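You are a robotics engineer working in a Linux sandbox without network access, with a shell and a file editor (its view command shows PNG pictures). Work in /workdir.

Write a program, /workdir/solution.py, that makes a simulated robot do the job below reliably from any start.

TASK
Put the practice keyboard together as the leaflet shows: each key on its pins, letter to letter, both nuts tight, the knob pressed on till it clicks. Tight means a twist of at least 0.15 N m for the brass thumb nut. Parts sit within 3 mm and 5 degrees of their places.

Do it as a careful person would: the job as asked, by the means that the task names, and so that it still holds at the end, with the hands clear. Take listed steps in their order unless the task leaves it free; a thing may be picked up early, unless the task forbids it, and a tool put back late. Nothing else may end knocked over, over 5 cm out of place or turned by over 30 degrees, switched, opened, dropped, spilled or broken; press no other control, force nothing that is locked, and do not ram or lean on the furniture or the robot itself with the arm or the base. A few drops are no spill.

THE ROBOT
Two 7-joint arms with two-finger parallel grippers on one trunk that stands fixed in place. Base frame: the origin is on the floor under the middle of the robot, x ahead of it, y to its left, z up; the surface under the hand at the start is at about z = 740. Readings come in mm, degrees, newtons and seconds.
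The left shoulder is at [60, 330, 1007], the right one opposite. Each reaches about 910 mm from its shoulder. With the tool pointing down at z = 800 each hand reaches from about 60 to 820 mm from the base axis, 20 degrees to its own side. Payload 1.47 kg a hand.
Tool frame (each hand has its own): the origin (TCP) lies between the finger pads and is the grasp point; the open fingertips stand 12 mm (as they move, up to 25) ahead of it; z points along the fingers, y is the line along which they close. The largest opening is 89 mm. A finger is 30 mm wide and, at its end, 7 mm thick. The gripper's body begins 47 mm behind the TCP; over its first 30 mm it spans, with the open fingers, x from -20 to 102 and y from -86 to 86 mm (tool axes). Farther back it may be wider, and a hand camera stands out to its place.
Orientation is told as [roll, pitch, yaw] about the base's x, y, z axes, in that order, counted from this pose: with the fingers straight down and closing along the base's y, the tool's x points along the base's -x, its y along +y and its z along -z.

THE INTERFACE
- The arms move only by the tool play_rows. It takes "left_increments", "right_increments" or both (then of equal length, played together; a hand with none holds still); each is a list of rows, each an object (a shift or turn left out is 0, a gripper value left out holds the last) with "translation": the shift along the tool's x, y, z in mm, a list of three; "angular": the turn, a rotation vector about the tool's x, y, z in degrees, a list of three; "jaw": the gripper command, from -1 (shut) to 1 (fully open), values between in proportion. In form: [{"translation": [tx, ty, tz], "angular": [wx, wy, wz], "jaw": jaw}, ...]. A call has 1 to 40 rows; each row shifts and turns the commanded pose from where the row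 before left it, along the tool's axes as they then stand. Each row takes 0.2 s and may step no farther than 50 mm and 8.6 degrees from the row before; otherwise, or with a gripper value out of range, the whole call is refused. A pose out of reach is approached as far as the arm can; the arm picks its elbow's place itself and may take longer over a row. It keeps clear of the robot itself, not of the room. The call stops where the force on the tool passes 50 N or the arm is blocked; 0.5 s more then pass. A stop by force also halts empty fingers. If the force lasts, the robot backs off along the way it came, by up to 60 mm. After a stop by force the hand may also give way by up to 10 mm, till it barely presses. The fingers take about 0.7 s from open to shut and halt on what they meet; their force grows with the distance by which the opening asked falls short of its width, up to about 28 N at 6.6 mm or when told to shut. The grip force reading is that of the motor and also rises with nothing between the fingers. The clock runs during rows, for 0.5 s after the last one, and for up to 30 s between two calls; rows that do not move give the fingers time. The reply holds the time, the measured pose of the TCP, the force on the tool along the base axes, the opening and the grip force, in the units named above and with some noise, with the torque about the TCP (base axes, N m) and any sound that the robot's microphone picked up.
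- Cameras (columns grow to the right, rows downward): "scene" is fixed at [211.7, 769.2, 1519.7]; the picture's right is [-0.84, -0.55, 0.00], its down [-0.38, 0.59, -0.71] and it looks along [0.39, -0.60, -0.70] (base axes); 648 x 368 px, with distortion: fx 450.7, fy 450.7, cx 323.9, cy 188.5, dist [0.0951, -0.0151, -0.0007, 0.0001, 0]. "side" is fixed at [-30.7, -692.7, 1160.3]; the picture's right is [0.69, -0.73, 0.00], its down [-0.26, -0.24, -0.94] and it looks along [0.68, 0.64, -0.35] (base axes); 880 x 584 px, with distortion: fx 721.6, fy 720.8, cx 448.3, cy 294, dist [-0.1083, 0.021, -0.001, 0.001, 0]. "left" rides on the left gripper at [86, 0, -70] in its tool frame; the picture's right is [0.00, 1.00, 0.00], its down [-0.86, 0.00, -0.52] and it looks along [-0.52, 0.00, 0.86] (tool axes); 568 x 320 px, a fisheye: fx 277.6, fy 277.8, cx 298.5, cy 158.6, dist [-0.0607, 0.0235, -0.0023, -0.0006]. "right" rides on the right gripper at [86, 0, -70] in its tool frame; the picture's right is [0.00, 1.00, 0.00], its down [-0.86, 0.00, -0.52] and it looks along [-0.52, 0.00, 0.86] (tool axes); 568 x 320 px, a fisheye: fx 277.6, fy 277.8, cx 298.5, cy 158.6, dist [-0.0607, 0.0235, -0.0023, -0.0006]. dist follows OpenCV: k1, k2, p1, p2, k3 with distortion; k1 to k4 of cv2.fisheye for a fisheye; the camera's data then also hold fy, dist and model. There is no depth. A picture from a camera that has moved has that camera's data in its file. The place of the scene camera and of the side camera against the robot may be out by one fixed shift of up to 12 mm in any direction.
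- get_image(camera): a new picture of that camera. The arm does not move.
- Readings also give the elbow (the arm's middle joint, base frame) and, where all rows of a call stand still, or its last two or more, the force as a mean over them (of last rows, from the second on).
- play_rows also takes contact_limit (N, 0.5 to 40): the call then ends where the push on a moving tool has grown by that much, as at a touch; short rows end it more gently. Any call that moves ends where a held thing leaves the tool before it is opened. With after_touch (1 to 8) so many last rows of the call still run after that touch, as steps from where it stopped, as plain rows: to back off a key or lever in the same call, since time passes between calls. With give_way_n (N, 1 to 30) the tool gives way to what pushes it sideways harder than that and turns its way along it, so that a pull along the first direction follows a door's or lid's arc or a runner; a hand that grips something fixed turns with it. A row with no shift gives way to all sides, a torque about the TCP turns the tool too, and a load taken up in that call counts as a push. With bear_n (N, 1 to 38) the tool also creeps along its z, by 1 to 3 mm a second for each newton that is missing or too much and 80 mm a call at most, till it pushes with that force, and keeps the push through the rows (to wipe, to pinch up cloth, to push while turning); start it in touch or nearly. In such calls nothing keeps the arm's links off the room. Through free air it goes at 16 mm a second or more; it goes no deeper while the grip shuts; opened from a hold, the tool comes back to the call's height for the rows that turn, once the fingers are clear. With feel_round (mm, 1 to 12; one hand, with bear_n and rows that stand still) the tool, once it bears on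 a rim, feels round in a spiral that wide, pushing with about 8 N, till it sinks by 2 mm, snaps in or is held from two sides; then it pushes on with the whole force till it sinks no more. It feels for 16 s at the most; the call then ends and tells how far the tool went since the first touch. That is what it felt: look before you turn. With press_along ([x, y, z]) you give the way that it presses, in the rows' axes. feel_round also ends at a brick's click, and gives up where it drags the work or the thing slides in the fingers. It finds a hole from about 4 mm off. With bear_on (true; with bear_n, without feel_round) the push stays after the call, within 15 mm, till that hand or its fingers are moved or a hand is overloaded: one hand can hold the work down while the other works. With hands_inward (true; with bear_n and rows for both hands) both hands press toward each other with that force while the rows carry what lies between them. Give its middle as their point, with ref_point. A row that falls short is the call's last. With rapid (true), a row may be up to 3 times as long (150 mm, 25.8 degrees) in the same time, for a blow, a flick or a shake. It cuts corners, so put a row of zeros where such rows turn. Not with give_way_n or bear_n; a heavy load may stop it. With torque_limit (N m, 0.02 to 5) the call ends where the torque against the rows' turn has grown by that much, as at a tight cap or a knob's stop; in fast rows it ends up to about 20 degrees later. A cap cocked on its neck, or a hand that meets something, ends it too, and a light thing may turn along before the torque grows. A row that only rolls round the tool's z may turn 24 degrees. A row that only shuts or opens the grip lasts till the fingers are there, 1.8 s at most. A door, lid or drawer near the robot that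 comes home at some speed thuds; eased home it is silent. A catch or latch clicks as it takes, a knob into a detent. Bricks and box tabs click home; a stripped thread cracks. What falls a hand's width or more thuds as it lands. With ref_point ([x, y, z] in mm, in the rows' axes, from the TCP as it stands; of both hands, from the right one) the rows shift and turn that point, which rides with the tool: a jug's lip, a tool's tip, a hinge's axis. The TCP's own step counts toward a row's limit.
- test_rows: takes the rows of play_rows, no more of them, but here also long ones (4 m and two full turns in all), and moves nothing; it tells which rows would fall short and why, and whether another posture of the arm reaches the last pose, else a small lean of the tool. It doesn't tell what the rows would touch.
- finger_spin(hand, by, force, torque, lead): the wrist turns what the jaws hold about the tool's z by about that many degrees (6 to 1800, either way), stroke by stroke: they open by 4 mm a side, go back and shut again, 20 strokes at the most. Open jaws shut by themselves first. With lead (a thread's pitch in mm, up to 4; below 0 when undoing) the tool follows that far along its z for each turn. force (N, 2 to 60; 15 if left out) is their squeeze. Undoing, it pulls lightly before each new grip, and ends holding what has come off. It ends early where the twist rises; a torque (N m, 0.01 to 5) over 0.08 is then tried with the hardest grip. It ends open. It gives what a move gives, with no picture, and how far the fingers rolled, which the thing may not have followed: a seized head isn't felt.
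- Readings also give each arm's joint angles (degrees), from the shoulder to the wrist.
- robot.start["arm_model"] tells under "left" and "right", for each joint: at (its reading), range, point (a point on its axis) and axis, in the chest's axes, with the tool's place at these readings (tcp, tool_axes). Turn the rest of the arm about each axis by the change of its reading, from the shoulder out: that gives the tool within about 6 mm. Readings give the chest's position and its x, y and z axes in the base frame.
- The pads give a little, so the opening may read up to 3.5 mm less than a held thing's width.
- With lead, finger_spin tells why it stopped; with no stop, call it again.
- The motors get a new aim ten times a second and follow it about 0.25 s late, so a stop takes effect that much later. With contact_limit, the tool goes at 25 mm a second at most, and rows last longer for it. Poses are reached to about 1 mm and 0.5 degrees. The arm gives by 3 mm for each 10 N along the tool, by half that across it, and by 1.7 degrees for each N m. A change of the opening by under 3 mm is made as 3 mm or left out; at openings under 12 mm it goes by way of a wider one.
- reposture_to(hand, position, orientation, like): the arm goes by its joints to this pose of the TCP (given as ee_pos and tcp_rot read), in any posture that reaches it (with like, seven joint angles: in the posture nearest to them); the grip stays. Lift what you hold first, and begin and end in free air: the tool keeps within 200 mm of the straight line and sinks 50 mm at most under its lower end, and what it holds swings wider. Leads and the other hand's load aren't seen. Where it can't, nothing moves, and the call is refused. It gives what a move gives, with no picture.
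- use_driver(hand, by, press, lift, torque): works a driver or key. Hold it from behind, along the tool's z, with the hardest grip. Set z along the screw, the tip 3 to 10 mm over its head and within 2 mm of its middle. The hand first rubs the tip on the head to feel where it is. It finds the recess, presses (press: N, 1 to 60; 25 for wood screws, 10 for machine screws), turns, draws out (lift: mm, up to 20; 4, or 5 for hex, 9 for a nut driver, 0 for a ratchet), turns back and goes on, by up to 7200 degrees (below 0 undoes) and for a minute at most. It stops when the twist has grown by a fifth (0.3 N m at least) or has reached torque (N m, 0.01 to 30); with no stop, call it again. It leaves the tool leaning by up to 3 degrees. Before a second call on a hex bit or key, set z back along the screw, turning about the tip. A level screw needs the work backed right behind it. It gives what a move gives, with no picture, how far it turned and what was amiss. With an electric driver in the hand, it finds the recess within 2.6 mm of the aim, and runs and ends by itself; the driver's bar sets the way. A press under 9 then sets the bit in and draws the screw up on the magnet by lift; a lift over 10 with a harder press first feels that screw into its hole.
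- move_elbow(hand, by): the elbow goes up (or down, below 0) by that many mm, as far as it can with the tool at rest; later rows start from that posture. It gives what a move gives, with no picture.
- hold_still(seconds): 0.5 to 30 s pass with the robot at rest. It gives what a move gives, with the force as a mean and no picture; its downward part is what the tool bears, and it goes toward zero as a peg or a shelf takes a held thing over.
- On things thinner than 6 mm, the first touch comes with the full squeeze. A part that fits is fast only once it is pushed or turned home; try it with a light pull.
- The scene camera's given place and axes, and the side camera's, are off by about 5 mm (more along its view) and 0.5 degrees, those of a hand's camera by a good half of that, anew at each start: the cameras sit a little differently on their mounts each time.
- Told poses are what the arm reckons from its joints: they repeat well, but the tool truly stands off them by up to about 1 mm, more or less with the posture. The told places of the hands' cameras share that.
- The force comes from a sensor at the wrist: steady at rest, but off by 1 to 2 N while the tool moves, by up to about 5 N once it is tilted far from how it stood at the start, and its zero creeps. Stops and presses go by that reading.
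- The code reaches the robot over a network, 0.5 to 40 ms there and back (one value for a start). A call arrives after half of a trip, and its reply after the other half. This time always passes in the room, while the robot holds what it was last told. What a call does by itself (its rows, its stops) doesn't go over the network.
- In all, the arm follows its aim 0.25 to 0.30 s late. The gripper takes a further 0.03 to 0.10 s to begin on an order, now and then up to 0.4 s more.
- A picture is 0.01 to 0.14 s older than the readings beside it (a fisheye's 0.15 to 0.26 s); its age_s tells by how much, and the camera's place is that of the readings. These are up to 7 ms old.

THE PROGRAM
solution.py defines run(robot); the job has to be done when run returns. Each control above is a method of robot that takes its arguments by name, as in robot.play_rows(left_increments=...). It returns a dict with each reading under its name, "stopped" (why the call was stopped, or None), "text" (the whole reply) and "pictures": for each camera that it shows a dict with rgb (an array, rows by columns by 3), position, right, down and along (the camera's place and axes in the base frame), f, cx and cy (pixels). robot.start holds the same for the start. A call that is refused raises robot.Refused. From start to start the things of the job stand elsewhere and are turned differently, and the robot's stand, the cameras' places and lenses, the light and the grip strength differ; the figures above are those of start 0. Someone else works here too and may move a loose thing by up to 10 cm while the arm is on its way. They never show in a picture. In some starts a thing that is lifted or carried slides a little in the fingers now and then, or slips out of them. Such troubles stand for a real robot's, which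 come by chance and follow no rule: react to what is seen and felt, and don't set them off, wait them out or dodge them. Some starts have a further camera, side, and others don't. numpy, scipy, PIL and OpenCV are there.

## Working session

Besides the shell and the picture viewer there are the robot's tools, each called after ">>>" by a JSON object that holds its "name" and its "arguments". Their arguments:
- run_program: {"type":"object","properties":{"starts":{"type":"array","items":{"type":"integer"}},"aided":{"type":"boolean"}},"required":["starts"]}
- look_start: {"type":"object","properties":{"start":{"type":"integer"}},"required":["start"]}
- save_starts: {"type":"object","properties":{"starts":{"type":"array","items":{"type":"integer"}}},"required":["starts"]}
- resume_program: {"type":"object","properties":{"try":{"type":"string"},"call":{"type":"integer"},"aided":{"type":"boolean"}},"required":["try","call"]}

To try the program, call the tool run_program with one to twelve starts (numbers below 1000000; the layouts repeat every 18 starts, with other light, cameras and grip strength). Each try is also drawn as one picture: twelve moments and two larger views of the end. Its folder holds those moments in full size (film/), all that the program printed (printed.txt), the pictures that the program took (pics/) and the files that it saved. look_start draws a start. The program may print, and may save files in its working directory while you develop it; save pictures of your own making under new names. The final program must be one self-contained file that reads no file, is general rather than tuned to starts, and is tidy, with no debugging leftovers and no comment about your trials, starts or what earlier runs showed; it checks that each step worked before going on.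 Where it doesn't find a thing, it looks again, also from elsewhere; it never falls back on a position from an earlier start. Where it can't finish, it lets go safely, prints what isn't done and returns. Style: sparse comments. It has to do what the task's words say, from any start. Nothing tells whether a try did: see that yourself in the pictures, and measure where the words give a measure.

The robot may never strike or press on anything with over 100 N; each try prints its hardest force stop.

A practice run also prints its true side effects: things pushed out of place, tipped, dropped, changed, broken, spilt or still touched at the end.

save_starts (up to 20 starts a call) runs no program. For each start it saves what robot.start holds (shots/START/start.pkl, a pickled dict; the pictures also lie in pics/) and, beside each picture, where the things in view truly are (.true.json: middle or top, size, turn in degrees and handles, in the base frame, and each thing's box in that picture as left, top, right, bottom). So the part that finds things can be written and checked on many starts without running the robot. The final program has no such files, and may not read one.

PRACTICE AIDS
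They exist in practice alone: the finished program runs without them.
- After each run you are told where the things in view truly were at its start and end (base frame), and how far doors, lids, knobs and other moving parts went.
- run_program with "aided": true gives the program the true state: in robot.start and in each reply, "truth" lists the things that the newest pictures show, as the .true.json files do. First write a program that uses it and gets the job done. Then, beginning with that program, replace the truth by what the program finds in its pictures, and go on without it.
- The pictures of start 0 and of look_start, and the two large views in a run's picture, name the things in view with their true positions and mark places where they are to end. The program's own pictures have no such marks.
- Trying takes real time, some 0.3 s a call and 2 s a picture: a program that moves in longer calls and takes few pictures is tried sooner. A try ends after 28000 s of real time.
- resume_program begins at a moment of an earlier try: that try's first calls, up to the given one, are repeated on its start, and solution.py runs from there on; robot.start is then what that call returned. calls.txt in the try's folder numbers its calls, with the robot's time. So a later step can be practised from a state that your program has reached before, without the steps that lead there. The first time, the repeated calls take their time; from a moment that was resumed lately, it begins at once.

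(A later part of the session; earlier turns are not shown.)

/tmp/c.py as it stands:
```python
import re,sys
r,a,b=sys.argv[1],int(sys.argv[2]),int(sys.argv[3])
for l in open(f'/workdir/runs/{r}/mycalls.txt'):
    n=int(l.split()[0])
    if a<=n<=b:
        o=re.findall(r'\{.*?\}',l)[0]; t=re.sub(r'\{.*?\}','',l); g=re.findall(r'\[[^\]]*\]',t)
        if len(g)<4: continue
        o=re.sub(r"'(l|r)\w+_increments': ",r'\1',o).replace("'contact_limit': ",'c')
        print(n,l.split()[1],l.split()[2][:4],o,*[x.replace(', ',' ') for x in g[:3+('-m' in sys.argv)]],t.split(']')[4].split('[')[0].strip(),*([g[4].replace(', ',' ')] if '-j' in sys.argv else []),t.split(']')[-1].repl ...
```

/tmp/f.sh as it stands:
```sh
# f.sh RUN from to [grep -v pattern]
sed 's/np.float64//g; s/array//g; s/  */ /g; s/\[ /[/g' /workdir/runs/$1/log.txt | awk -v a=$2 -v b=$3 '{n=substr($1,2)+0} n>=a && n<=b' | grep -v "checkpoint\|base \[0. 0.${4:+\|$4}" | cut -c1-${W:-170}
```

>>> {"name": "run_program", "arguments": {"starts": [126,127,128,129,148,149,150,151,152,153,154,155]}}

```text
start 126: the program ran to its end; ended at 1124 s after 558 calls; force stops 0; side effects: none; picture: runs/033_start126/film.png
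truly, at the start (base frame, mm): low c piano key middle [885.0, 386.0, 748.0], turned -158.0 degrees; black piano key middle [683.0, 232.0, 753.0], turned 113.0 degrees; note d piano key middle [497.0, -327.0, 748.0], turned -81.0 degrees; black piano key middle [476.0, 138.0, 753.0], turned -36.0 degrees; note e piano key middle [576.0, 349.0, 748.0], turned -94.0 degrees; note f piano key middle [768.0, -241.0, 748.0], turned 82.0 degrees; black piano key middle [684.0, -383.0, 753.0], turned -149.0 degrees; note g piano key middle [453.0, 291.0, 748.0], turned 90.0 degrees; black piano key middle [662.0, 419.0, 753.0], turned 77.0 degrees; note a piano key middle [572.0, -186.0, 748.0], turned -97.0 degrees; black piano key middle [751.0, -158.0, 753.0], turned -119.0 degrees; note b piano key middle [644.0, 514.0, 748.0], turned 71.0 degrees; high c piano key middle [710.0, 297.0, 748.0], turned -93.0 degrees; top panel middle [800.0, 43.0, 746.0], turned -84.0 degrees; brass thumb nut middle [884.0, -251.0, 748.0], turned 121.0 degrees; brass thumb nut middle [772.0, -297.0, 748.0], turned 18.0 degrees
truly, at the end (base frame, mm): low c piano key middle [625.0, 98.0, 770.0], turned -90.0 degrees; black piano key middle [650.0, 61.0, 775.0], turned -90.0 degrees; note d piano key middle [625.0, 75.0, 770.0], turned -90.0 degrees; black piano key middle [649.0, 89.0, 775.0], turned -90.0 degrees; note e piano key middle [625.0, 52.0, 770.0], turned -90.0 degrees; note f piano key middle [625.0, 28.0, 770.0], turned -90.0 degrees; black piano key middle [649.0, -8.0, 775.0], turned -90.0 degrees; note g piano key middle [625.0, 5.0, 770.0], turned -90.0 degrees; black piano key middle [649.0, 20.0, 775.0], turned -90.0 degrees; note a piano key middle [625.0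, -19.0, 770.0], turned -90.0 degrees; black piano key middle [649.0, -35.0, 775.0], turned -90.0 degrees; note b piano key middle [625.0, -43.0, 770.0], turned -90.0 degrees; high c piano key middle [626.0, -66.0, 770.0], turned -90.0 degrees; top panel middle [689.0, 40.0, 785.0], turned -90.0 degrees; brass thumb nut middle [689.0, 176.0, 799.0], turned 5.0 degrees; brass thumb nut middle [690.0, -96.0, 799.0], turned 8.0 degrees
The keyboard is together.

start 127: the program ran to its end; ended at 1244 s after 636 calls; force stops 0; side effects: none; picture: runs/033_start127/film.png
truly, at the start (base frame, mm): low c piano key middle [752.0, 362.0, 748.0], turned -102.0 degrees; black piano key middle [529.0, 283.0, 753.0], turned -95.0 degrees; note d piano key middle [761.0, -261.0, 748.0], turned 131.0 degrees; black piano key middle [416.0, -296.0, 753.0], turned 134.0 degrees; note e piano key middle [514.0, 538.0, 748.0], turned -90.0 degrees; note f piano key middle [594.0, -246.0, 748.0], turned -70.0 degrees; black piano key middle [646.0, -353.0, 753.0], turned -163.0 degrees; note g piano key middle [466.0, 379.0, 748.0], turned 111.0 degrees; black piano key middle [643.0, 602.0, 753.0], turned 160.0 degrees; note a piano key middle [421.0, -18.0, 748.0], turned -156.0 degrees; black piano key middle [792.0, 14.0, 753.0], turned 179.0 degrees; note b piano key middle [768.0, 446.0, 748.0], turned -113.0 degrees; high c piano key middle [721.0, 305.0, 748.0], turned -87.0 degrees; top panel middle [723.0, 65.0, 746.0], turned -88.0 degrees; brass thumb nut middle [507.0, -125.0, 748.0], turned 42.0 degrees; brass thumb nut middle [423.0, -203.0, 748.0], turned 82.0 degrees
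truly, at the end (base frame, mm): low c piano key middle [573.0, 150.0, 770.0], turned -89.0 degrees; black piano key middle [597.0, 141.0, 775.0], turned -89.0 degrees; note d piano key middle [573.0, 127.0, 770.0], turned -89.0 degrees; black piano key middle [599.0, 45.0, 775.0], turned -89.0 degrees; note e piano key middle [574.0, 103.0, 770.0], turned -89.0 degrees; note f piano key middle [575.0, 80.0, 770.0], turned -89.0 degrees; black piano key middle [600.0, 18.0, 775.0], turned -89.0 degrees; note g piano key middle [575.0, 56.0, 770.0], turned -89.0 degrees; black piano key middle [599.0, 72.0, 775.0], turned -89.0 degrees; note a piano key middle [576.0, 33.0, 770.0], turned -89.0 degrees; black piano key middle [598.0, 114.0, 775.0], turned -89.0 degrees; note b piano key middle [576.0, 9.0, 770.0], turned -89.0 degrees; high c piano key middle [577.0, -14.0, 770.0], turned -89.0 degrees; top panel middle [638.0, 94.0, 785.0], turned -88.0 degrees; brass thumb nut middle [641.0, -42.0, 799.0], turned 150.0 degrees; brass thumb nut middle [635.0, 230.0, 799.0], turned 120.0 degrees
The keyboard is together.

start 128: the program ran to its end; ended at 1256 s after 611 calls; force stops 0; side effects: none; picture: runs/033_start128/film.png
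truly, at the start (base frame, mm): low c piano key middle [855.0, 506.0, 748.0], turned -109.0 degrees; black piano key middle [549.0, 573.0, 753.0], turned -87.0 degrees; note d piano key middle [606.0, -228.0, 748.0], turned 95.0 degrees; black piano key middle [733.0, -268.0, 753.0], turned -37.0 degrees; note e piano key middle [536.0, 494.0, 748.0], turned -76.0 degrees; note f piano key middle [848.0, -180.0, 748.0], turned -103.0 degrees; black piano key middle [431.0, -257.0, 753.0], turned 166.0 degrees; note g piano key middle [400.0, 385.0, 748.0], turned -79.0 degrees; black piano key middle [576.0, 378.0, 753.0], turned -57.0 degrees; note a piano key middle [352.0, 64.0, 748.0], turned 172.0 degrees; black piano key middle [576.0, -103.0, 753.0], turned 87.0 degrees; note b piano key middle [723.0, 415.0, 748.0], turned -93.0 degrees; high c piano key middle [380.0, 227.0, 748.0], turned 32.0 degrees; top panel middle [719.0, 194.0, 746.0], turned -87.0 degrees; brass thumb nut middle [765.0, -120.0, 748.0], turned 81.0 degrees; brass thumb nut middle [665.0, -138.0, 748.0], turned -54.0 degrees
truly, at the end (base frame, mm): low c piano key middle [574.0, 198.0, 770.0], turned -90.0 degrees; black piano key middle [599.0, 119.0, 775.0], turned -90.0 degrees; note d piano key middle [573.0, 174.0, 770.0], turned -90.0 degrees; black piano key middle [598.0, 189.0, 775.0], turned -89.0 degrees; note e piano key middle [574.0, 151.0, 770.0], turned -90.0 degrees; note f piano key middle [574.0, 128.0, 770.0], turned -90.0 degrees; black piano key middle [598.0, 92.0, 775.0], turned -90.0 degrees; note g piano key middle [574.0, 104.0, 770.0], turned -90.0 degrees; black piano key middle [599.0, 160.0, 775.0], turned -90.0 degrees; note a piano key middle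 [574.0, 80.0, 770.0], turned -90.0 degrees; black piano key middle [599.0, 65.0, 775.0], turned -90.0 degrees; note b piano key middle [574.0, 57.0, 770.0], turned -90.0 degrees; high c piano key middle [574.0, 33.0, 770.0], turned -90.0 degrees; top panel middle [638.0, 139.0, 785.0], turned -90.0 degrees; brass thumb nut middle [638.0, 276.0, 799.0], turned -157.0 degrees; brass thumb nut middle [638.0, 4.0, 799.0], turned -51.0 degrees
Setback with the A: the left arm was stopped: stopped in row 2 (left hand): the held thing left the tool; the commanded pose is now the measured one
The keyboard is together.

start 129: the program ran to its end; ended at 1156 s after 607 calls; force stops 0; side effects: none; picture: runs/033_start129/film.png
truly, at the start (base frame, mm): low c piano key middle [685.0, 342.0, 748.0], turned -83.0 degrees; black piano key middle [539.0, 337.0, 753.0], turned -75.0 degrees; note d piano key middle [477.0, -148.0, 748.0], turned 69.0 degrees; black piano key middle [741.0, -321.0, 753.0], turned -138.0 degrees; note e piano key middle [511.0, 387.0, 748.0], turned -89.0 degrees; note f piano key middle [762.0, -154.0, 748.0], turned -71.0 degrees; black piano key middle [345.0, -188.0, 753.0], turned 31.0 degrees; note g piano key middle [370.0, 250.0, 748.0], turned 67.0 degrees; black piano key middle [572.0, 433.0, 753.0], turned -77.0 degrees; note a piano key middle [778.0, -235.0, 748.0], turned -94.0 degrees; black piano key middle [481.0, -318.0, 753.0], turned -102.0 degrees; note b piano key middle [832.0, 456.0, 748.0], turned 129.0 degrees; high c piano key middle [705.0, 295.0, 748.0], turned -90.0 degrees; top panel middle [740.0, 112.0, 746.0], turned -82.0 degrees; brass thumb nut middle [619.0, -206.0, 748.0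], turned 20.0 degrees; brass thumb nut middle [706.0, -83.0, 748.0], turned 163.0 degrees
truly, at the end (base frame, mm): low c piano key middle [572.0, 148.0, 770.0], turned -90.0 degrees; black piano key middle [597.0, 139.0, 775.0], turned -90.0 degrees; note d piano key middle [572.0, 125.0, 770.0], turned -90.0 degrees; black piano key middle [598.0, 16.0, 775.0], turned -89.0 degrees; note e piano key middle [573.0, 101.0, 770.0], turned -90.0 degrees; note f piano key middle [572.0, 78.0, 770.0], turned -90.0 degrees; black piano key middle [598.0, 69.0, 775.0], turned -90.0 degrees; note g piano key middle [572.0, 54.0, 770.0], turned -90.0 degrees; black piano key middle [598.0, 110.0, 775.0], turned -90.0 degrees; note a piano key middle [573.0, 31.0, 770.0], turned -90.0 degrees; black piano key middle [598.0, 42.0, 775.0], turned -89.0 degrees; note b piano key middle [573.0, 7.0, 770.0], turned -90.0 degrees; high c piano key middle [573.0, -16.0, 770.0], turned -90.0 degrees; top panel middle [637.0, 90.0, 785.0], turned -90.0 degrees; brass thumb nut middle [636.0, 226.0, 799.0], turned 65.0 degrees; brass thumb nut middle [637.0, -46.0, 799.0], turned 152.0 degrees
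Setback with the B: the fingers missed the B
The keyboard is together.

start 148: the program ran to its end; ended at 1018 s after 523 calls; force stops 0; side effects: none; picture: runs/033_start148/film.png
truly, at the start (base frame, mm): low c piano key middle [633.0, 381.0, 748.0], turned 110.0 degrees; black piano key middle [391.0, 141.0, 753.0], turned 103.0 degrees; note d piano key middle [747.0, -303.0, 748.0], turned -18.0 degrees; black piano key middle [382.0, -51.0, 753.0], turned 85.0 degrees; note e piano key middle [573.0, 492.0, 748.0], turned 77.0 degrees; note f piano key middle [585.0, -260.0, 748.0], turned -1.0 degrees; black piano key middle [450.0, -339.0, 753.0], turned -127.0 degrees; note g piano key middle [281.0, 275.0, 748.0], turned 100.0 degrees; black piano key middle [415.0, 426.0, 753.0], turned -5.0 degrees; note a piano key middle [442.0, -172.0, 748.0], turned 79.0 degrees; black piano key middle [637.0, -129.0, 753.0], turned -85.0 degrees; note b piano key middle [849.0, 352.0, 748.0], turned -35.0 degrees; high c piano key middle [642.0, 292.0, 748.0], turned -94.0 degrees; top panel middle [728.0, 87.0, 746.0], turned -83.0 degrees; brass thumb nut middle [613.0, -392.0, 748.0], turned 26.0 degrees; brass thumb nut middle [660.0, -192.0, 748.0], turned 158.0 degrees
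truly, at the end (base frame, mm): low c piano key middle [574.0, 149.0, 770.0], turned -90.0 degrees; black piano key middle [598.0, 111.0, 775.0], turned -89.0 degrees; note d piano key middle [574.0, 125.0, 770.0], turned -90.0 degrees; black piano key middle [598.0, 70.0, 775.0], turned -90.0 degrees; note e piano key middle [574.0, 102.0, 770.0], turned -89.0 degrees; note f piano key middle [574.0, 78.0, 770.0], turned -90.0 degrees; black piano key middle [599.0, 43.0, 775.0], turned -89.0 degrees; note g piano key middle [574.0, 55.0, 770.0], turned -90.0 degrees; black piano key middle [599.0, 139.0, 775.0], turned -90.0 degrees; note a piano key middle [574.0, 31.0, 770.0], turned -89.0 degrees; black piano key middle [599.0, 16.0, 775.0], turned -89.0 degrees; note b piano key middle [574.0, 7.0, 770.0], turned -89.0 degrees; high c piano key middle [574.0, -16.0, 770.0], turned -90.0 degrees; top panel middle [638.0, 91.0, 785.0], turned -89.0 degrees; brass thumb nut middle [637.0, 227.0, 799.0], turned -152.0 degrees; brass thumb nut middle [639.0, -45.0, 799.0], turned 161.0 degrees
The keyboard is together.

start 149: the program ran to its end; ended at 1068 s after 528 calls; force stops 0; side effects: none; picture: runs/033_start149/film.png
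truly, at the start (base frame, mm): low c piano key middle [607.0, 324.0, 748.0], turned 102.0 degrees; black piano key middle [440.0, 127.0, 753.0], turned 5.0 degrees; note d piano key middle [722.0, -278.0, 748.0], turned 171.0 degrees; black piano key middle [359.0, -69.0, 753.0], turned -77.0 degrees; note e piano key middle [716.0, 536.0, 748.0], turned 97.0 degrees; note f piano key middle [704.0, -161.0, 748.0], turned -94.0 degrees; black piano key middle [530.0, -297.0, 753.0], turned 102.0 degrees; note g piano key middle [328.0, 333.0, 748.0], turned -146.0 degrees; black piano key middle [444.0, 532.0, 753.0], turned -126.0 degrees; note a piano key middle [538.0, -217.0, 748.0], turned 59.0 degrees; black piano key middle [412.0, 36.0, 753.0], turned 106.0 degrees; note b piano key middle [540.0, 529.0, 748.0], turned 2.0 degrees; high c piano key middle [724.0, 391.0, 748.0], turned 96.0 degrees; top panel middle [710.0, 86.0, 746.0], turned -90.0 degrees; brass thumb nut middle [376.0, -256.0, 748.0], turned -59.0 degrees; brass thumb nut middle [533.0, -361.0, 748.0], turned -120.0 degrees
truly, at the end (base frame, mm): low c piano key middle [575.0, 148.0, 770.0], turned -90.0 degrees; black piano key middle [599.0, 111.0, 775.0], turned -89.0 degrees; note d piano key middle [575.0, 124.0, 770.0], turned -90.0 degrees; black piano key middle [600.0, 16.0, 775.0], turned -89.0 degrees; note e piano key middle [574.0, 101.0, 770.0], turned -90.0 degrees; note f piano key middle [574.0, 78.0, 770.0], turned -90.0 degrees; black piano key middle [599.0, 43.0, 775.0], turned -90.0 degrees; note g piano key middle [574.0, 54.0, 770.0], turned -90.0 degrees; black piano key middle [599.0, 139.0, 775.0], turned -90.0 degrees; note a piano key middle [574.0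, 31.0, 770.0], turned -90.0 degrees; black piano key middle [599.0, 70.0, 775.0], turned -90.0 degrees; note b piano key middle [574.0, 7.0, 770.0], turned -90.0 degrees; high c piano key middle [575.0, -17.0, 770.0], turned -90.0 degrees; top panel middle [638.0, 90.0, 785.0], turned -90.0 degrees; brass thumb nut middle [639.0, -46.0, 799.0], turned -55.0 degrees; brass thumb nut middle [638.0, 226.0, 799.0], turned 36.0 degrees
Setback with the top panel: the fingers missed the top panel
The keyboard is together.

start 150: the program ran to its end; ended at 1231 s after 625 calls; force stops 0; side effects: none; picture: runs/033_start150/film.png
truly, at the start (base frame, mm): low c piano key middle [751.0, 290.0, 748.0], turned -75.0 degrees; black piano key middle [634.0, 404.0, 753.0], turned -17.0 degrees; note d piano key middle [653.0, -324.0, 748.0], turned 97.0 degrees; black piano key middle [448.0, -136.0, 753.0], turned 4.0 degrees; note e piano key middle [552.0, 562.0, 748.0], turned 64.0 degrees; note f piano key middle [852.0, -321.0, 748.0], turned -33.0 degrees; black piano key middle [358.0, -139.0, 753.0], turned 52.0 degrees; note g piano key middle [517.0, 341.0, 748.0], turned -81.0 degrees; black piano key middle [760.0, 518.0, 753.0], turned -83.0 degrees; note a piano key middle [394.0, 19.0, 748.0], turned -137.0 degrees; black piano key middle [517.0, -159.0, 753.0], turned 180.0 degrees; note b piano key middle [792.0, 415.0, 748.0], turned -74.0 degrees; high c piano key middle [445.0, 475.0, 748.0], turned 97.0 degrees; top panel middle [770.0, 80.0, 746.0], turned -91.0 degrees; brass thumb nut middle [827.0, 71.0, 748.0], turned -171.0 degrees; brass thumb nut middle [682.0, -181.0, 748.0], turned 148.0 degrees
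truly, at the end (base frame, mm): low c piano key middle [623.0, 149.0, 770.0], turned -90.0 degrees; black piano key middle [648.0, 140.0, 775.0], turned -90.0 degrees; note d piano key middle [623.0, 125.0, 770.0], turned -90.0 degrees; black piano key middle [648.0, 70.0, 775.0], turned -90.0 degrees; note e piano key middle [623.0, 102.0, 770.0], turned -89.0 degrees; note f piano key middle [623.0, 78.0, 770.0], turned -90.0 degrees; black piano key middle [649.0, 43.0, 775.0], turned -90.0 degrees; note g piano key middle [624.0, 55.0, 770.0], turned -90.0 degrees; black piano key middle [648.0, 112.0, 775.0], turned -89.0 degrees; note a piano key middle [624.0, 31.0, 770.0], turned -90.0 degrees; black piano key middle [649.0, 17.0, 775.0], turned -90.0 degrees; note b piano key middle [624.0, 8.0, 770.0], turned -89.0 degrees; high c piano key middle [625.0, -15.0, 770.0], turned -90.0 degrees; top panel middle [688.0, 91.0, 785.0], turned -90.0 degrees; brass thumb nut middle [686.0, 227.0, 799.0], turned -126.0 degrees; brass thumb nut middle [688.0, -45.0, 799.0], turned 148.0 degrees
Setback with the G: the left arm was stopped: stopped in row 32 (left hand): the held thing left the tool; the commanded pose is now the measured one
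Setback with the knob: the knob is not where it was
The keyboard is together.

start 151: the program ran to its end; ended at 1060 s after 544 calls; force stops 0; side effects: none; picture: runs/033_start151/film.png
truly, at the start (base frame, mm): low c piano key middle [723.0, 284.0, 748.0], turned -89.0 degrees; black piano key middle [501.0, 237.0, 753.0], turned -83.0 degrees; note d piano key middle [770.0, -361.0, 748.0], turned -127.0 degrees; black piano key middle [377.0, 73.0, 753.0], turned -75.0 degrees; note e piano key middle [381.0, 428.0, 748.0], turned -120.0 degrees; note f piano key middle [698.0, -210.0, 748.0], turned -88.0 degrees; black piano key middle [482.0, -376.0, 753.0], turned -59.0 degrees; note g piano key middle [554.0, 358.0, 748.0], turned 122.0 degrees; black piano key middle [704.0, 493.0, 753.0], turned 39.0 degrees; note a piano key middle [576.0, -219.0, 748.0], turned 7.0 degrees; black piano key middle [692.0, -155.0, 753.0], turned -104.0 degrees; note b piano key middle [841.0, 350.0, 748.0], turned 84.0 degrees; high c piano key middle [703.0, 230.0, 748.0], turned -100.0 degrees; top panel middle [735.0, 30.0, 746.0], turned -88.0 degrees; brass thumb nut middle [511.0, -176.0, 748.0], turned 45.0 degrees; brass thumb nut middle [533.0, -440.0, 748.0], turned 3.0 degrees
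truly, at the end (base frame, mm): low c piano key middle [575.0, 97.0, 770.0], turned -90.0 degrees; black piano key middle [600.0, 88.0, 775.0], turned -90.0 degrees; note d piano key middle [575.0, 74.0, 770.0], turned -90.0 degrees; black piano key middle [600.0, 59.0, 775.0], turned -90.0 degrees; note e piano key middle [575.0, 50.0, 770.0], turned -90.0 degrees; note f piano key middle [575.0, 27.0, 770.0], turned -90.0 degrees; black piano key middle [600.0, -9.0, 775.0], turned -90.0 degrees; note g piano key middle [575.0, 3.0, 770.0], turned -90.0 degrees; black piano key middle [599.0, 18.0, 775.0], turned -90.0 degrees; note a piano key middle [575.0, -21.0, 770.0], turned -90.0 degrees; black piano key middle [600.0, -35.0, 775.0], turned -91.0 degrees; note b piano key middle [575.0, -44.0, 770.0], turned -90.0 degrees; high c piano key middle [575.0, -67.0, 770.0], turned -90.0 degrees; top panel middle [640.0, 38.0, 785.0], turned -90.0 degrees; brass thumb nut middle [639.0, -97.0, 799.0], turned 16.0 degrees; brass thumb nut middle [640.0, 175.0, 799.0], turned -165.0 degrees
The keyboard is together.

start 152: the program ran to its end; ended at 1214 s after 631 calls; force stops 0; side effects: none; picture: runs/033_start152/film.png
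truly, at the start (base frame, mm): low c piano key middle [700.0, 353.0, 748.0], turned -91.0 degrees; black piano key middle [545.0, 282.0, 753.0], turned -93.0 degrees; note d piano key middle [433.0, -223.0, 748.0], turned -92.0 degrees; black piano key middle [879.0, -256.0, 753.0], turned -114.0 degrees; note e piano key middle [523.0, 422.0, 748.0], turned -67.0 degrees; note f piano key middle [706.0, -193.0, 748.0], turned 74.0 degrees; black piano key middle [459.0, -286.0, 753.0], turned -85.0 degrees; note g piano key middle [486.0, 340.0, 748.0], turned -83.0 degrees; black piano key middle [363.0, 201.0, 753.0], turned 147.0 degrees; note a piano key middle [504.0, -150.0, 748.0], turned -116.0 degrees; black piano key middle [609.0, -273.0, 753.0], turned -77.0 degrees; note b piano key middle [759.0, 409.0, 748.0], turned -85.0 degrees; high c piano key middle [696.0, 305.0, 748.0], turned -88.0 degrees; top panel middle [745.0, 59.0, 746.0], turned -93.0 degrees; brass thumb nut middle [403.0, 64.0, 748.0], turned -145.0 degrees; brass thumb nut middle [663.0, -338.0, 748.0], turned -179.0 degrees
truly, at the end (base frame, mm): low c piano key middle [574.0, 149.0, 770.0], turned -90.0 degrees; black piano key middle [599.0, 111.0, 775.0], turned -90.0 degrees; note d piano key middle [575.0, 125.0, 770.0], turned -90.0 degrees; black piano key middle [599.0, 70.0, 775.0], turned -90.0 degrees; note e piano key middle [574.0, 102.0, 770.0], turned -90.0 degrees; note f piano key middle [574.0, 78.0, 770.0], turned -90.0 degrees; black piano key middle [599.0, 43.0, 775.0], turned -90.0 degrees; note g piano key middle [574.0, 55.0, 770.0], turned -90.0 degrees; black piano key middle [599.0, 139.0, 775.0], turned -90.0 degrees; note a piano key middle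 [574.0, 31.0, 770.0], turned -90.0 degrees; black piano key middle [599.0, 16.0, 775.0], turned -90.0 degrees; note b piano key middle [575.0, 7.0, 770.0], turned -90.0 degrees; high c piano key middle [575.0, -16.0, 770.0], turned -90.0 degrees; top panel middle [639.0, 91.0, 785.0], turned -90.0 degrees; brass thumb nut middle [639.0, -46.0, 799.0], turned -39.0 degrees; brass thumb nut middle [638.0, 226.0, 799.0], turned -128.0 degrees
Setback with the top panel: the fingers missed the top panel
The keyboard is together.

start 153: the program ran to its end; ended at 1143 s after 575 calls; force stops 0; side effects: none; picture: runs/033_start153/film.png
truly, at the start (base frame, mm): low c piano key middle [592.0, 419.0, 748.0], turned -22.0 degrees; black piano key middle [432.0, 106.0, 753.0], turned -163.0 degrees; note d piano key middle [518.0, -222.0, 748.0], turned -85.0 degrees; black piano key middle [579.0, -153.0, 753.0], turned -109.0 degrees; note e piano key middle [493.0, 489.0, 748.0], turned -176.0 degrees; note f piano key middle [771.0, -228.0, 748.0], turned 89.0 degrees; black piano key middle [719.0, -359.0, 753.0], turned 61.0 degrees; note g piano key middle [367.0, 208.0, 748.0], turned -99.0 degrees; black piano key middle [684.0, 598.0, 753.0], turned -62.0 degrees; note a piano key middle [426.0, -158.0, 748.0], turned -77.0 degrees; black piano key middle [661.0, -254.0, 753.0], turned 2.0 degrees; note b piano key middle [749.0, 451.0, 748.0], turned -172.0 degrees; high c piano key middle [639.0, 308.0, 748.0], turned -97.0 degrees; top panel middle [715.0, 119.0, 746.0], turned -92.0 degrees; brass thumb nut middle [796.0, -297.0, 748.0], turned 98.0 degrees; brass thumb nut middle [735.0, -283.0, 748.0], turned 12.0 degrees
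truly, at the end (base frame, mm): low c piano key middle [574.0, 148.0, 770.0], turned -90.0 degrees; black piano key middle [599.0, 110.0, 775.0], turned -90.0 degrees; note d piano key middle [574.0, 124.0, 770.0], turned -90.0 degrees; black piano key middle [599.0, 15.0, 775.0], turned -90.0 degrees; note e piano key middle [574.0, 101.0, 770.0], turned -90.0 degrees; note f piano key middle [574.0, 77.0, 770.0], turned -90.0 degrees; black piano key middle [599.0, 69.0, 775.0], turned -90.0 degrees; note g piano key middle [574.0, 54.0, 770.0], turned -90.0 degrees; black piano key middle [599.0, 138.0, 775.0], turned -90.0 degrees; note a piano key middle [574.0, 30.0, 770.0], turned -90.0 degrees; black piano key middle [599.0, 42.0, 775.0], turned -90.0 degrees; note b piano key middle [574.0, 7.0, 770.0], turned -90.0 degrees; high c piano key middle [574.0, -17.0, 770.0], turned -90.0 degrees; top panel middle [639.0, 89.0, 785.0], turned -90.0 degrees; brass thumb nut middle [639.0, 225.0, 799.0], turned 152.0 degrees; brass thumb nut middle [638.0, -47.0, 799.0], turned 16.0 degrees
Setback with the high C: the fingers missed the high C
The keyboard is together.

start 154: the program ran to its end; ended at 1128 s after 565 calls; force stops 0; side effects: none; picture: runs/033_start154/film.png
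truly, at the start (base frame, mm): low c piano key middle [679.0, 340.0, 748.0], turned -92.0 degrees; black piano key middle [418.0, 348.0, 753.0], turned -81.0 degrees; note d piano key middle [467.0, -178.0, 748.0], turned 49.0 degrees; black piano key middle [395.0, -292.0, 753.0], turned -73.0 degrees; note e piano key middle [533.0, 402.0, 748.0], turned -89.0 degrees; note f piano key middle [801.0, -316.0, 748.0], turned -156.0 degrees; black piano key middle [609.0, -365.0, 753.0], turned -119.0 degrees; note g piano key middle [453.0, 555.0, 748.0], turned -134.0 degrees; black piano key middle [529.0, 301.0, 753.0], turned -89.0 degrees; note a piano key middle [425.0, 215.0, 748.0], turned -16.0 degrees; black piano key middle [418.0, -21.0, 753.0], turned 16.0 degrees; note b piano key middle [656.0, 478.0, 748.0], turned -68.0 degrees; high c piano key middle [696.0, 289.0, 748.0], turned -87.0 degrees; top panel middle [737.0, 102.0, 746.0], turned -100.0 degrees; brass thumb nut middle [628.0, -117.0, 748.0], turned -6.0 degrees; brass thumb nut middle [894.0, -157.0, 748.0], turned -14.0 degrees
truly, at the end (base frame, mm): low c piano key middle [574.0, 148.0, 770.0], turned -90.0 degrees; black piano key middle [599.0, 110.0, 775.0], turned -90.0 degrees; note d piano key middle [574.0, 124.0, 770.0], turned -90.0 degrees; black piano key middle [598.0, 69.0, 775.0], turned -90.0 degrees; note e piano key middle [574.0, 101.0, 770.0], turned -90.0 degrees; note f piano key middle [574.0, 77.0, 770.0], turned -90.0 degrees; black piano key middle [598.0, 16.0, 775.0], turned -90.0 degrees; note g piano key middle [573.0, 54.0, 770.0], turned -90.0 degrees; black piano key middle [599.0, 138.0, 775.0], turned -90.0 degrees; note a piano key middle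 [573.0, 30.0, 770.0], turned -90.0 degrees; black piano key middle [598.0, 42.0, 775.0], turned -90.0 degrees; note b piano key middle [573.0, 7.0, 770.0], turned -90.0 degrees; high c piano key middle [574.0, -17.0, 770.0], turned -90.0 degrees; top panel middle [638.0, 89.0, 785.0], turned -90.0 degrees; brass thumb nut middle [637.0, -46.0, 799.0], turned 21.0 degrees; brass thumb nut middle [638.0, 226.0, 799.0], turned 89.0 degrees
The keyboard is together.

start 155: the program ran to its end; ended at 1021 s after 512 calls; force stops 0; side effects: none; picture: runs/033_start155/film.png
truly, at the start (base frame, mm): low c piano key middle [688.0, 352.0, 748.0], turned -88.0 degrees; black piano key middle [351.0, 220.0, 753.0], turned 71.0 degrees; note d piano key middle [402.0, -108.0, 748.0], turned -86.0 degrees; black piano key middle [365.0, -61.0, 753.0], turned 81.0 degrees; note e piano key middle [510.0, 551.0, 748.0], turned 108.0 degrees; note f piano key middle [732.0, -248.0, 748.0], turned -74.0 degrees; black piano key middle [464.0, -240.0, 753.0], turned -157.0 degrees; note g piano key middle [477.0, 385.0, 748.0], turned 93.0 degrees; black piano key middle [627.0, 467.0, 753.0], turned 109.0 degrees; note a piano key middle [576.0, -126.0, 748.0], turned -66.0 degrees; black piano key middle [727.0, -181.0, 753.0], turned 95.0 degrees; note b piano key middle [807.0, 502.0, 748.0], turned 156.0 degrees; high c piano key middle [678.0, 289.0, 748.0], turned -99.0 degrees; top panel middle [733.0, 76.0, 746.0], turned -95.0 degrees; brass thumb nut middle [412.0, 2.0, 748.0], turned 154.0 degrees; brass thumb nut middle [572.0, -294.0, 748.0], turned 34.0 degrees
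truly, at the end (base frame, mm): low c piano key middle [574.0, 149.0, 770.0], turned -90.0 degrees; black piano key middle [599.0, 139.0, 775.0], turned -90.0 degrees; note d piano key middle [574.0, 125.0, 770.0], turned -90.0 degrees; black piano key middle [599.0, 70.0, 775.0], turned -90.0 degrees; note e piano key middle [574.0, 102.0, 770.0], turned -90.0 degrees; note f piano key middle [574.0, 78.0, 770.0], turned -90.0 degrees; black piano key middle [599.0, 16.0, 775.0], turned -90.0 degrees; note g piano key middle [574.0, 54.0, 770.0], turned -90.0 degrees; black piano key middle [599.0, 110.0, 775.0], turned -90.0 degrees; note a piano key middle [574.0, 31.0, 770.0], turned -90.0 degrees; black piano key middle [598.0, 43.0, 775.0], turned -90.0 degrees; note b piano key middle [575.0, 8.0, 770.0], turned -90.0 degrees; high c piano key middle [575.0, -16.0, 770.0], turned -90.0 degrees; top panel middle [638.0, 90.0, 785.0], turned -90.0 degrees; brass thumb nut middle [638.0, -46.0, 799.0], turned -116.0 degrees; brass thumb nut middle [638.0, 226.0, 799.0], turned 65.0 degrees
The keyboard is together.
```

```bash
cd /workdir/runs; for s in 129 149 152 153; do echo == $s; grep -B4 -A14 "missed" 033_start$s/log.txt | grep -v -E "view|checkpoint|guesses|ways|\] base" | sed 's/  */ /g' | cut -c1-190 | head -9; done
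```

```text
== 129
[351 487] plan B 0 [831.33 456.72 748.16] right 1027 38.5
[351 487] fetch B left 57 [ 5.04 66.53 29.5 ] (89.99999999999999, array([-8., 0.])) [ 554. -120. 740.] 90
[355 498] take B 0 0.89 0 [ 0.15 -1.5 0.2 0. -0. 0.06]
[360 504] missed 0.0 0.0
[362 506] TROUBLE Trouble('the fingers missed the B') [776.9 417.6 788.5]
[369 523] travel left 159 3 [854.74 435. 937.48]
[371 530] elbow 11 [ 333.1 398.9 1103.1] [ 333. 390.1 1109.8] -153.8 -157.2 [ 0. 0.23 -0.26 0. -0.1 0.02] None
[379 537] parts 3 knob[487. 486.]1.04 high C[705. 296.]0.97 nut[ 619. -206.]0.91 top panel[740. 113.]0.85 nut[707. -83.]0.83 B[882. 430.]0.96 
[382 543] travel left 281 2 [892.12 437.52 840.85]
== 149
[367 553] plan top panel 0 [710.31 85.38 745.27] left 108 66
[370 558] take top panel 0 0.92 0 [ 0.09 0.52 0.45 -0. 0. -0.2 ]
[374 562] missed 26.31870644984989 66.0
[376 564] TROUBLE Trouble('the fingers missed the top panel') [710.3 125.6 831.1]
[379 568] travel left 163 4 [486.89 87.55 905.8 ]
[379 568] travel left 163 4 [486.89 87.55 905.8 ]
[379 568] travel left 163 4 [486.89 87.55 905.8 ]
[379 568] travel left 163 4 [486.89 87.55 905.8 ]
[391 588] parts 3 knob[671. 449.]1.00 nut[ 535. -362.]0.95 nut[ 376. -256.]0.90 top panel[710. 85.]0.62 
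== 152
[453 644] plan top panel 0 [745.08 58.98 744.83] left 1007 66
[453 644] fetch top panel left 59 [ 5.28 0.93 28.93] (9.999999999999996, array([-3.47, 19.7 ])) [674. 336. 740.] 120
[456 650] take top panel 0 0.96 0 [ 1.36 0.17 0.58 0. -0. 0.18]
[461 656] missed 0.0 53.2
[463 658] TROUBLE Trouble('the fingers missed the top panel') [743.4 68.9 780. ]
[466 664] travel left 167 3 [487.16 88.44 905.8 ]
[466 664] travel left 167 3 [487.16 88.44 905.8 ]
[466 664] travel left 167 3 [487.16 88.44 905.8 ]
[466 664] travel left 167 3 [487.16 88.44 905.8 ]
== 153
[375 537] plan high C 0 [640.25 307.48 747.74] left 1027 38.5
[375 537] fetch high C left 16 [ 0. -4. 27.63] (-89.99999999999999, array([ 0., -0.])) [626. 336. 740.] -60
[378 544] take high C 0 0.99 0 [ 0.5 -1.07 0.14 0. 0. -0.01]
[383 550] missed 0.0 0.0
[385 552] TROUBLE Trouble('the fingers missed the high C') [633. 308. 785.9]
[400 576] parts 3 knob[425. 401.]1.00 nut[ 797. -297.]0.94 nut[ 736. -283.]0.93 top panel[715. 118.]0.74 high C[721. 352.]0.99 
[410 596] inspect high C 0 -> 0 3 0.97 [720.84 352.61 747.75] -96
```

View /workdir/runs/033_start152/film.png

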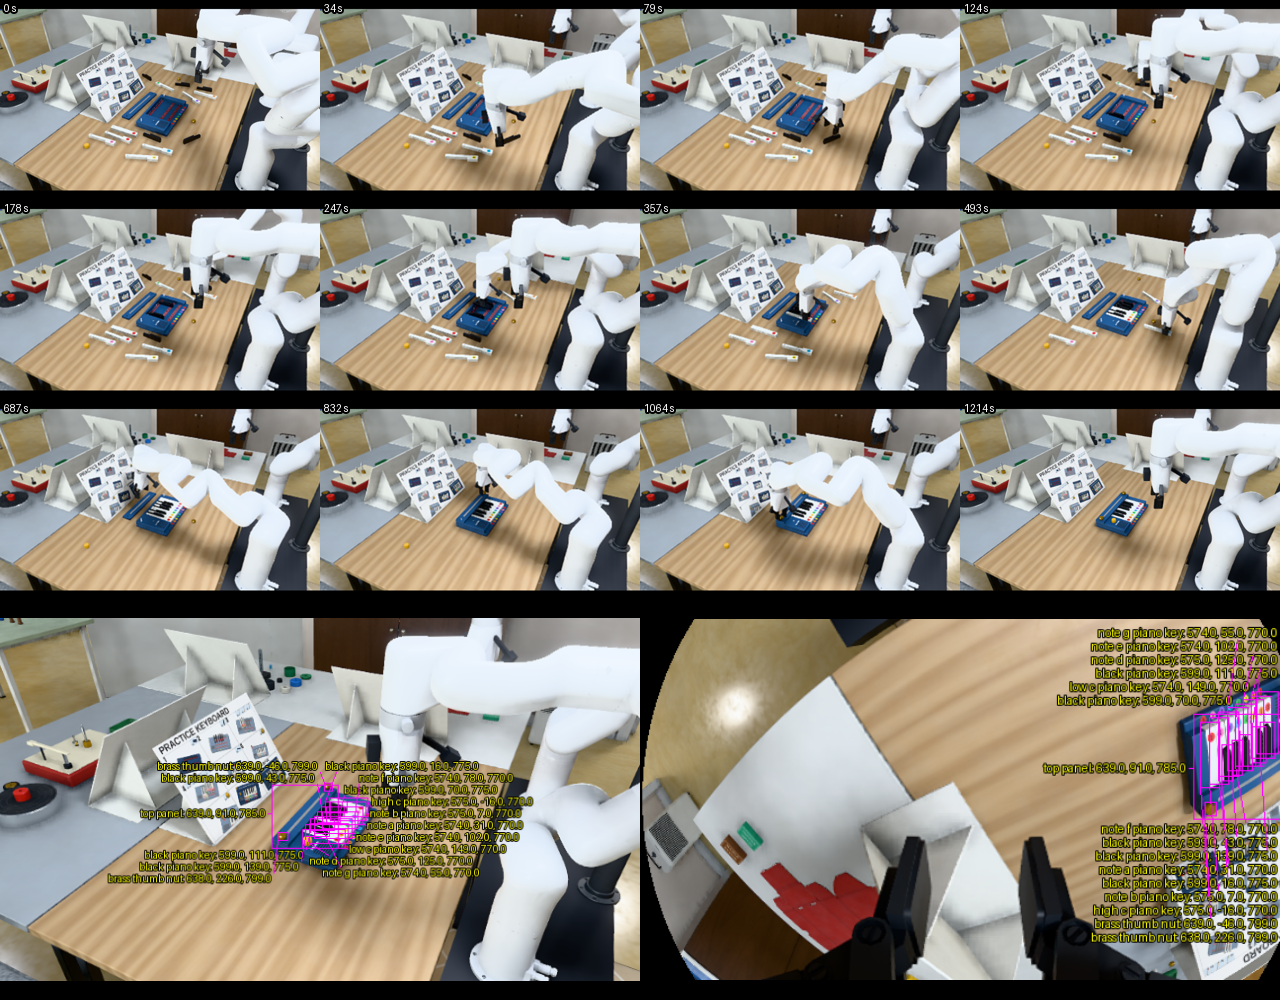

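```bash
cd /workdir/runs; python3 /tmp/c.py 033_start149 369 376 110 | cut -c1-260; W=170 sh /tmp/f.sh 033_start149 391 440 "view|travel|ways|guesses" | head -16; echo;  W=170 sh /tmp/f.sh 033_start152 466 540 "view|travel|ways|guesses" | head -20; sed -n 288,345p ../dev/p4_plan.py
```

```text
371 559.0 play {l1} [710.3 125.6 824.6] [0.0 0.1 89.7] [0.2 0.4 0.2] 66.0 0.1 
372 559.7 play {l1} [710.3 125.6 824.6] [0.0 0.1 89.7] [0.2 0.4 0.2] 66.0 0.0 
373 560.6 play {l1} [709.5 125.4 803.9] [0.1 0.1 89.7] [0.1 0.5 0.1] 65.6 0.1 
374 562.4 play {l11, c4} [710.4 125.4 791.2] [0.1 0.1 89.7] [-0.4 0.4 1.2] 66.0 0.2 stopped in row 6 (left hand): TOUCH; CP now lies on the row's line, as far along as the tool got
375 563.2 play {l1} [710.4 125.4 791.3] [0.1 0.1 89.7] [-0.2 0.4 0.9] 66.0 0.3 
376 564.3 play {l1} [710.3 125.6 831.1] [0.0 0.1 89.7] [0.2 0.6 0.0] 65.6 0.0 
[391 588] view 60 left
[391 588] guesses top panel/0[710. 85.]0.62 top panel/0[710. 39.]0.41 top panel/0[710. 134.]0.42
[391 588] parts 3 knob[671. 449.]1.00 nut[535. -362.]0.95 nut[376. -256.]0.90 top panel[710. 85.]0.62 
[394 593] view 61 left
[394 593] ways to0:0.86
[394 593] inspect top panel 0 -> 0 1 0.86 [710.57 85.77 745.25] 90
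[394 593] plan top panel 0 [710.57 85.77 745.25] left 130 58
[398 604] view 62 left
[398 604] take top panel 0 0.95 0 [0.71 -0.96 0.62 0. -0. -0.02]
[403 610] gripped 0.0 50.0 [0.24 0.08 0.04 -0. 0. 0.14]
[407 616] view 63 left
[407 616] held [0.15 0.07 -0.77 0.29 -0.36 0.16] 111 0.69 dot 0 50.0
[407 616] base [1.27 0.25 -0.51 0. 0. -0.6 ] 181 0 0 0.86 [0.1 0.1 0.05]
[413 623] down 11.8 [-0.25 -0.12 -11.77 -0.1 -0. 0.34] [0.1 0.3 0.5 0.1 0.04 0.04]
[419 628] down 11.7 [-0.23 1.09 -11.67 0.2 -0. -0.06] [0.2 0.7 0.5 -0.22 0.02 -0.01]
[425 634] down -0.3 [-0.14 0.37 0.33 -0.2 -0.1 -0.26] [0.7 0.6 -0.6 -0.13 0. 0.05]

[466 664] travel left 167 3 [487.16 88.44 905.8 ]
[466 664] travel left 167 3 [487.16 88.44 905.8 ]
[466 664] travel left 167 3 [487.16 88.44 905.8 ]
[466 664] travel left 167 3 [487.16 88.44 905.8 ]
[469 670] view 64 left
[469 670] base [-0.03 -0.32 0.42 -0. -0. -0.02] 313 70 0 0.98 [0.05 0.07 0.02]
[472 675] view 65 left
[475 678] view 66 left
[478 682] view 67 left
[478 682] guesses top panel/0[744. 59.]0.69 top panel/0[743. 14.]0.48 top panel/0[744. 102.]0.48
[478 682] parts 3 knob[795. 473.]0.93 nut[662. -338.]0.76 nut[404. 64.]0.74 top panel[744. 59.]0.69 
[481 688] view 68 left
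[481 688] ways to0:0.76
[481 688] inspect top panel 0 -> 0 1 0.76 [744.72 58.9 745.17] 89
[481 688] plan top panel 0 [744.72 58.9 745.17] left 1009 66
[481 688] fetch top panel left 56 [23.25 0.82 29.7 ] (0.315383966528068, ([-3.02, 11.99])) [674. 336. 740.] 120
[481 688] travel left 148 3 [741.53 94.69 827.49]
[481 688] travel left 148 3 [741.53 94.69 827.49]
[481 688] travel left 148 3 [741.53 94.69 827.49]
[481 688] travel left 148 3 [741.53 94.69 827.49]
    ways = (strain(arm, puts, 5) + turning(arm, takes[:, None], puts[None]) / 20
            + np.linalg.norm(takes[:, None, :2, 3] - puts[:, :2, 3], axis=-1) / 30)
    costs = strain(arm, takes) + 20 * arm.parked + crowding.min(0) + ways.min(1)
    return costs, width + np.array([16, 8])[crowding.argmin(0)], ways.argmin(1)


def plan_fitting(arms, part, seats, relief):
    """The best way to take a part and fit it in one go: the grip, the part's pose for it and the seat."""
    poses, plans = np.array(twins(part.shape, part.pose)), []
    hold, width = fitting_hold(part.shape)
    for arm in arms:
        costs, openings, chosen = fitting_costs(arm, part.shape, poses, seats, relief)
        i = costs.argmin()
        plans.append((Grip(arm, hold, hold, width, openings[i], costs[i]), poses[i], seats[chosen[i]]))
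    return min(plans, key=lambda plan: plan[0].cost)


def carrying_grips(arm, part, relief):
    """Ways to take a part with a leaning hand, best first."""
    shape, found = part.shape, []
    skews = (0,) if is_round(shape) else (0, -10, 10, -20, 20) if shape is PANEL else (0, -12, 12, -24, 24, -36, 36)
    rolls = (0,) if is_round(shape) else (0, -3, 3, -6, 6) if shape is PANEL else (0, -5, 5, -10, 10)
    angles = np.array(list(itertools.product(skews, range(-36, 37, 4), rolls)), float)
    leans = Rotation.from_euler("YX", angles[:, 1:], degrees=True).as_matrix() @ DOWN
    itself = Relief([part], np.full(Chart.size, 99.0))
    for twin in twins(shape, np.eye(4)):
        for x, y, yaw, width, price in handles(shape):
            tip = tip_length(width)
            lift = 2.5 - (leans @ finger_points(width + 12, tip)[:10].T)[:, 2].min(1).clip(
                None, (leans @ (finger_points(width + 12, tip)[:10] * (1, -1, 1)).T)[:, 2].min(1))
            before, after = (np.tile(np.eye(4), (len(angles), 1, 1)) for _ in range(2))
            for poses, turns in ((before, yaw + angles[:, 0]), (after, yaw + 0 * angles[:, 0])):
                poses[:, :3, :3] = Rotation.from_euler("z", turns[:, None], degrees=True).as_matrix() @ leans
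                poses[:, :3, 3] = (x, y, 0) - poses[:, :3, 2] * (tip - 7)
                poses[:, 2, 3] = lift
                poses[:] = twin @ poses
            takes = part.pose @ before
            cost = strain(arm, takes) + price + np.abs(angles) @ (1.5, 1.0, 6.0)
            for skew in skews:
                chosen = np.nonzero((angles[:, 0] == skew) & (cost < Relief.CLASH))[0]
                if not len(chosen):
                    continue
                opening = width / math.cos(math.radians(skew)) + 30 * math.tan(math.radians(abs(skew))) + 12
                body, hand = carry(takes[chosen], BODY_POINTS), carry(takes[chosen], hand_points(opening, tip))
                swung = np.array([part.pose @ twin @ flat(x, y, 0, skew * share) @ frame((-x, -y, 0))
                                  for share in (0.5, 1)])
                total = (cost[chosen] + relief.crowding(hand) + itself.crowding(body)
                         + Relief.CLASH * ((body[..., 2].min(1) < TABLE + 8) | (hand[..., 2].min(1) < TABLE - 3))
                         + (relief.crowding(carry(swung, shape.edges.points)).max() if skew else 0))
                i = chosen[total.argmin()]
                found.append(Grip(arm, before[i], after[i], width, opening, total.min()))
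    return sorted(found, key=lambda grip: grip.cost)


def plan_staging(arms, part, grip, seats, relief):
    """Where to lay down a part held like this so that it can be fitted from there: the cost and the pose."""
    shape = part.shape
    x, y, yaw = (grid.ravel() for grid in np.mgrid[290:720:24, -360:600:24, 0:360:30])
```

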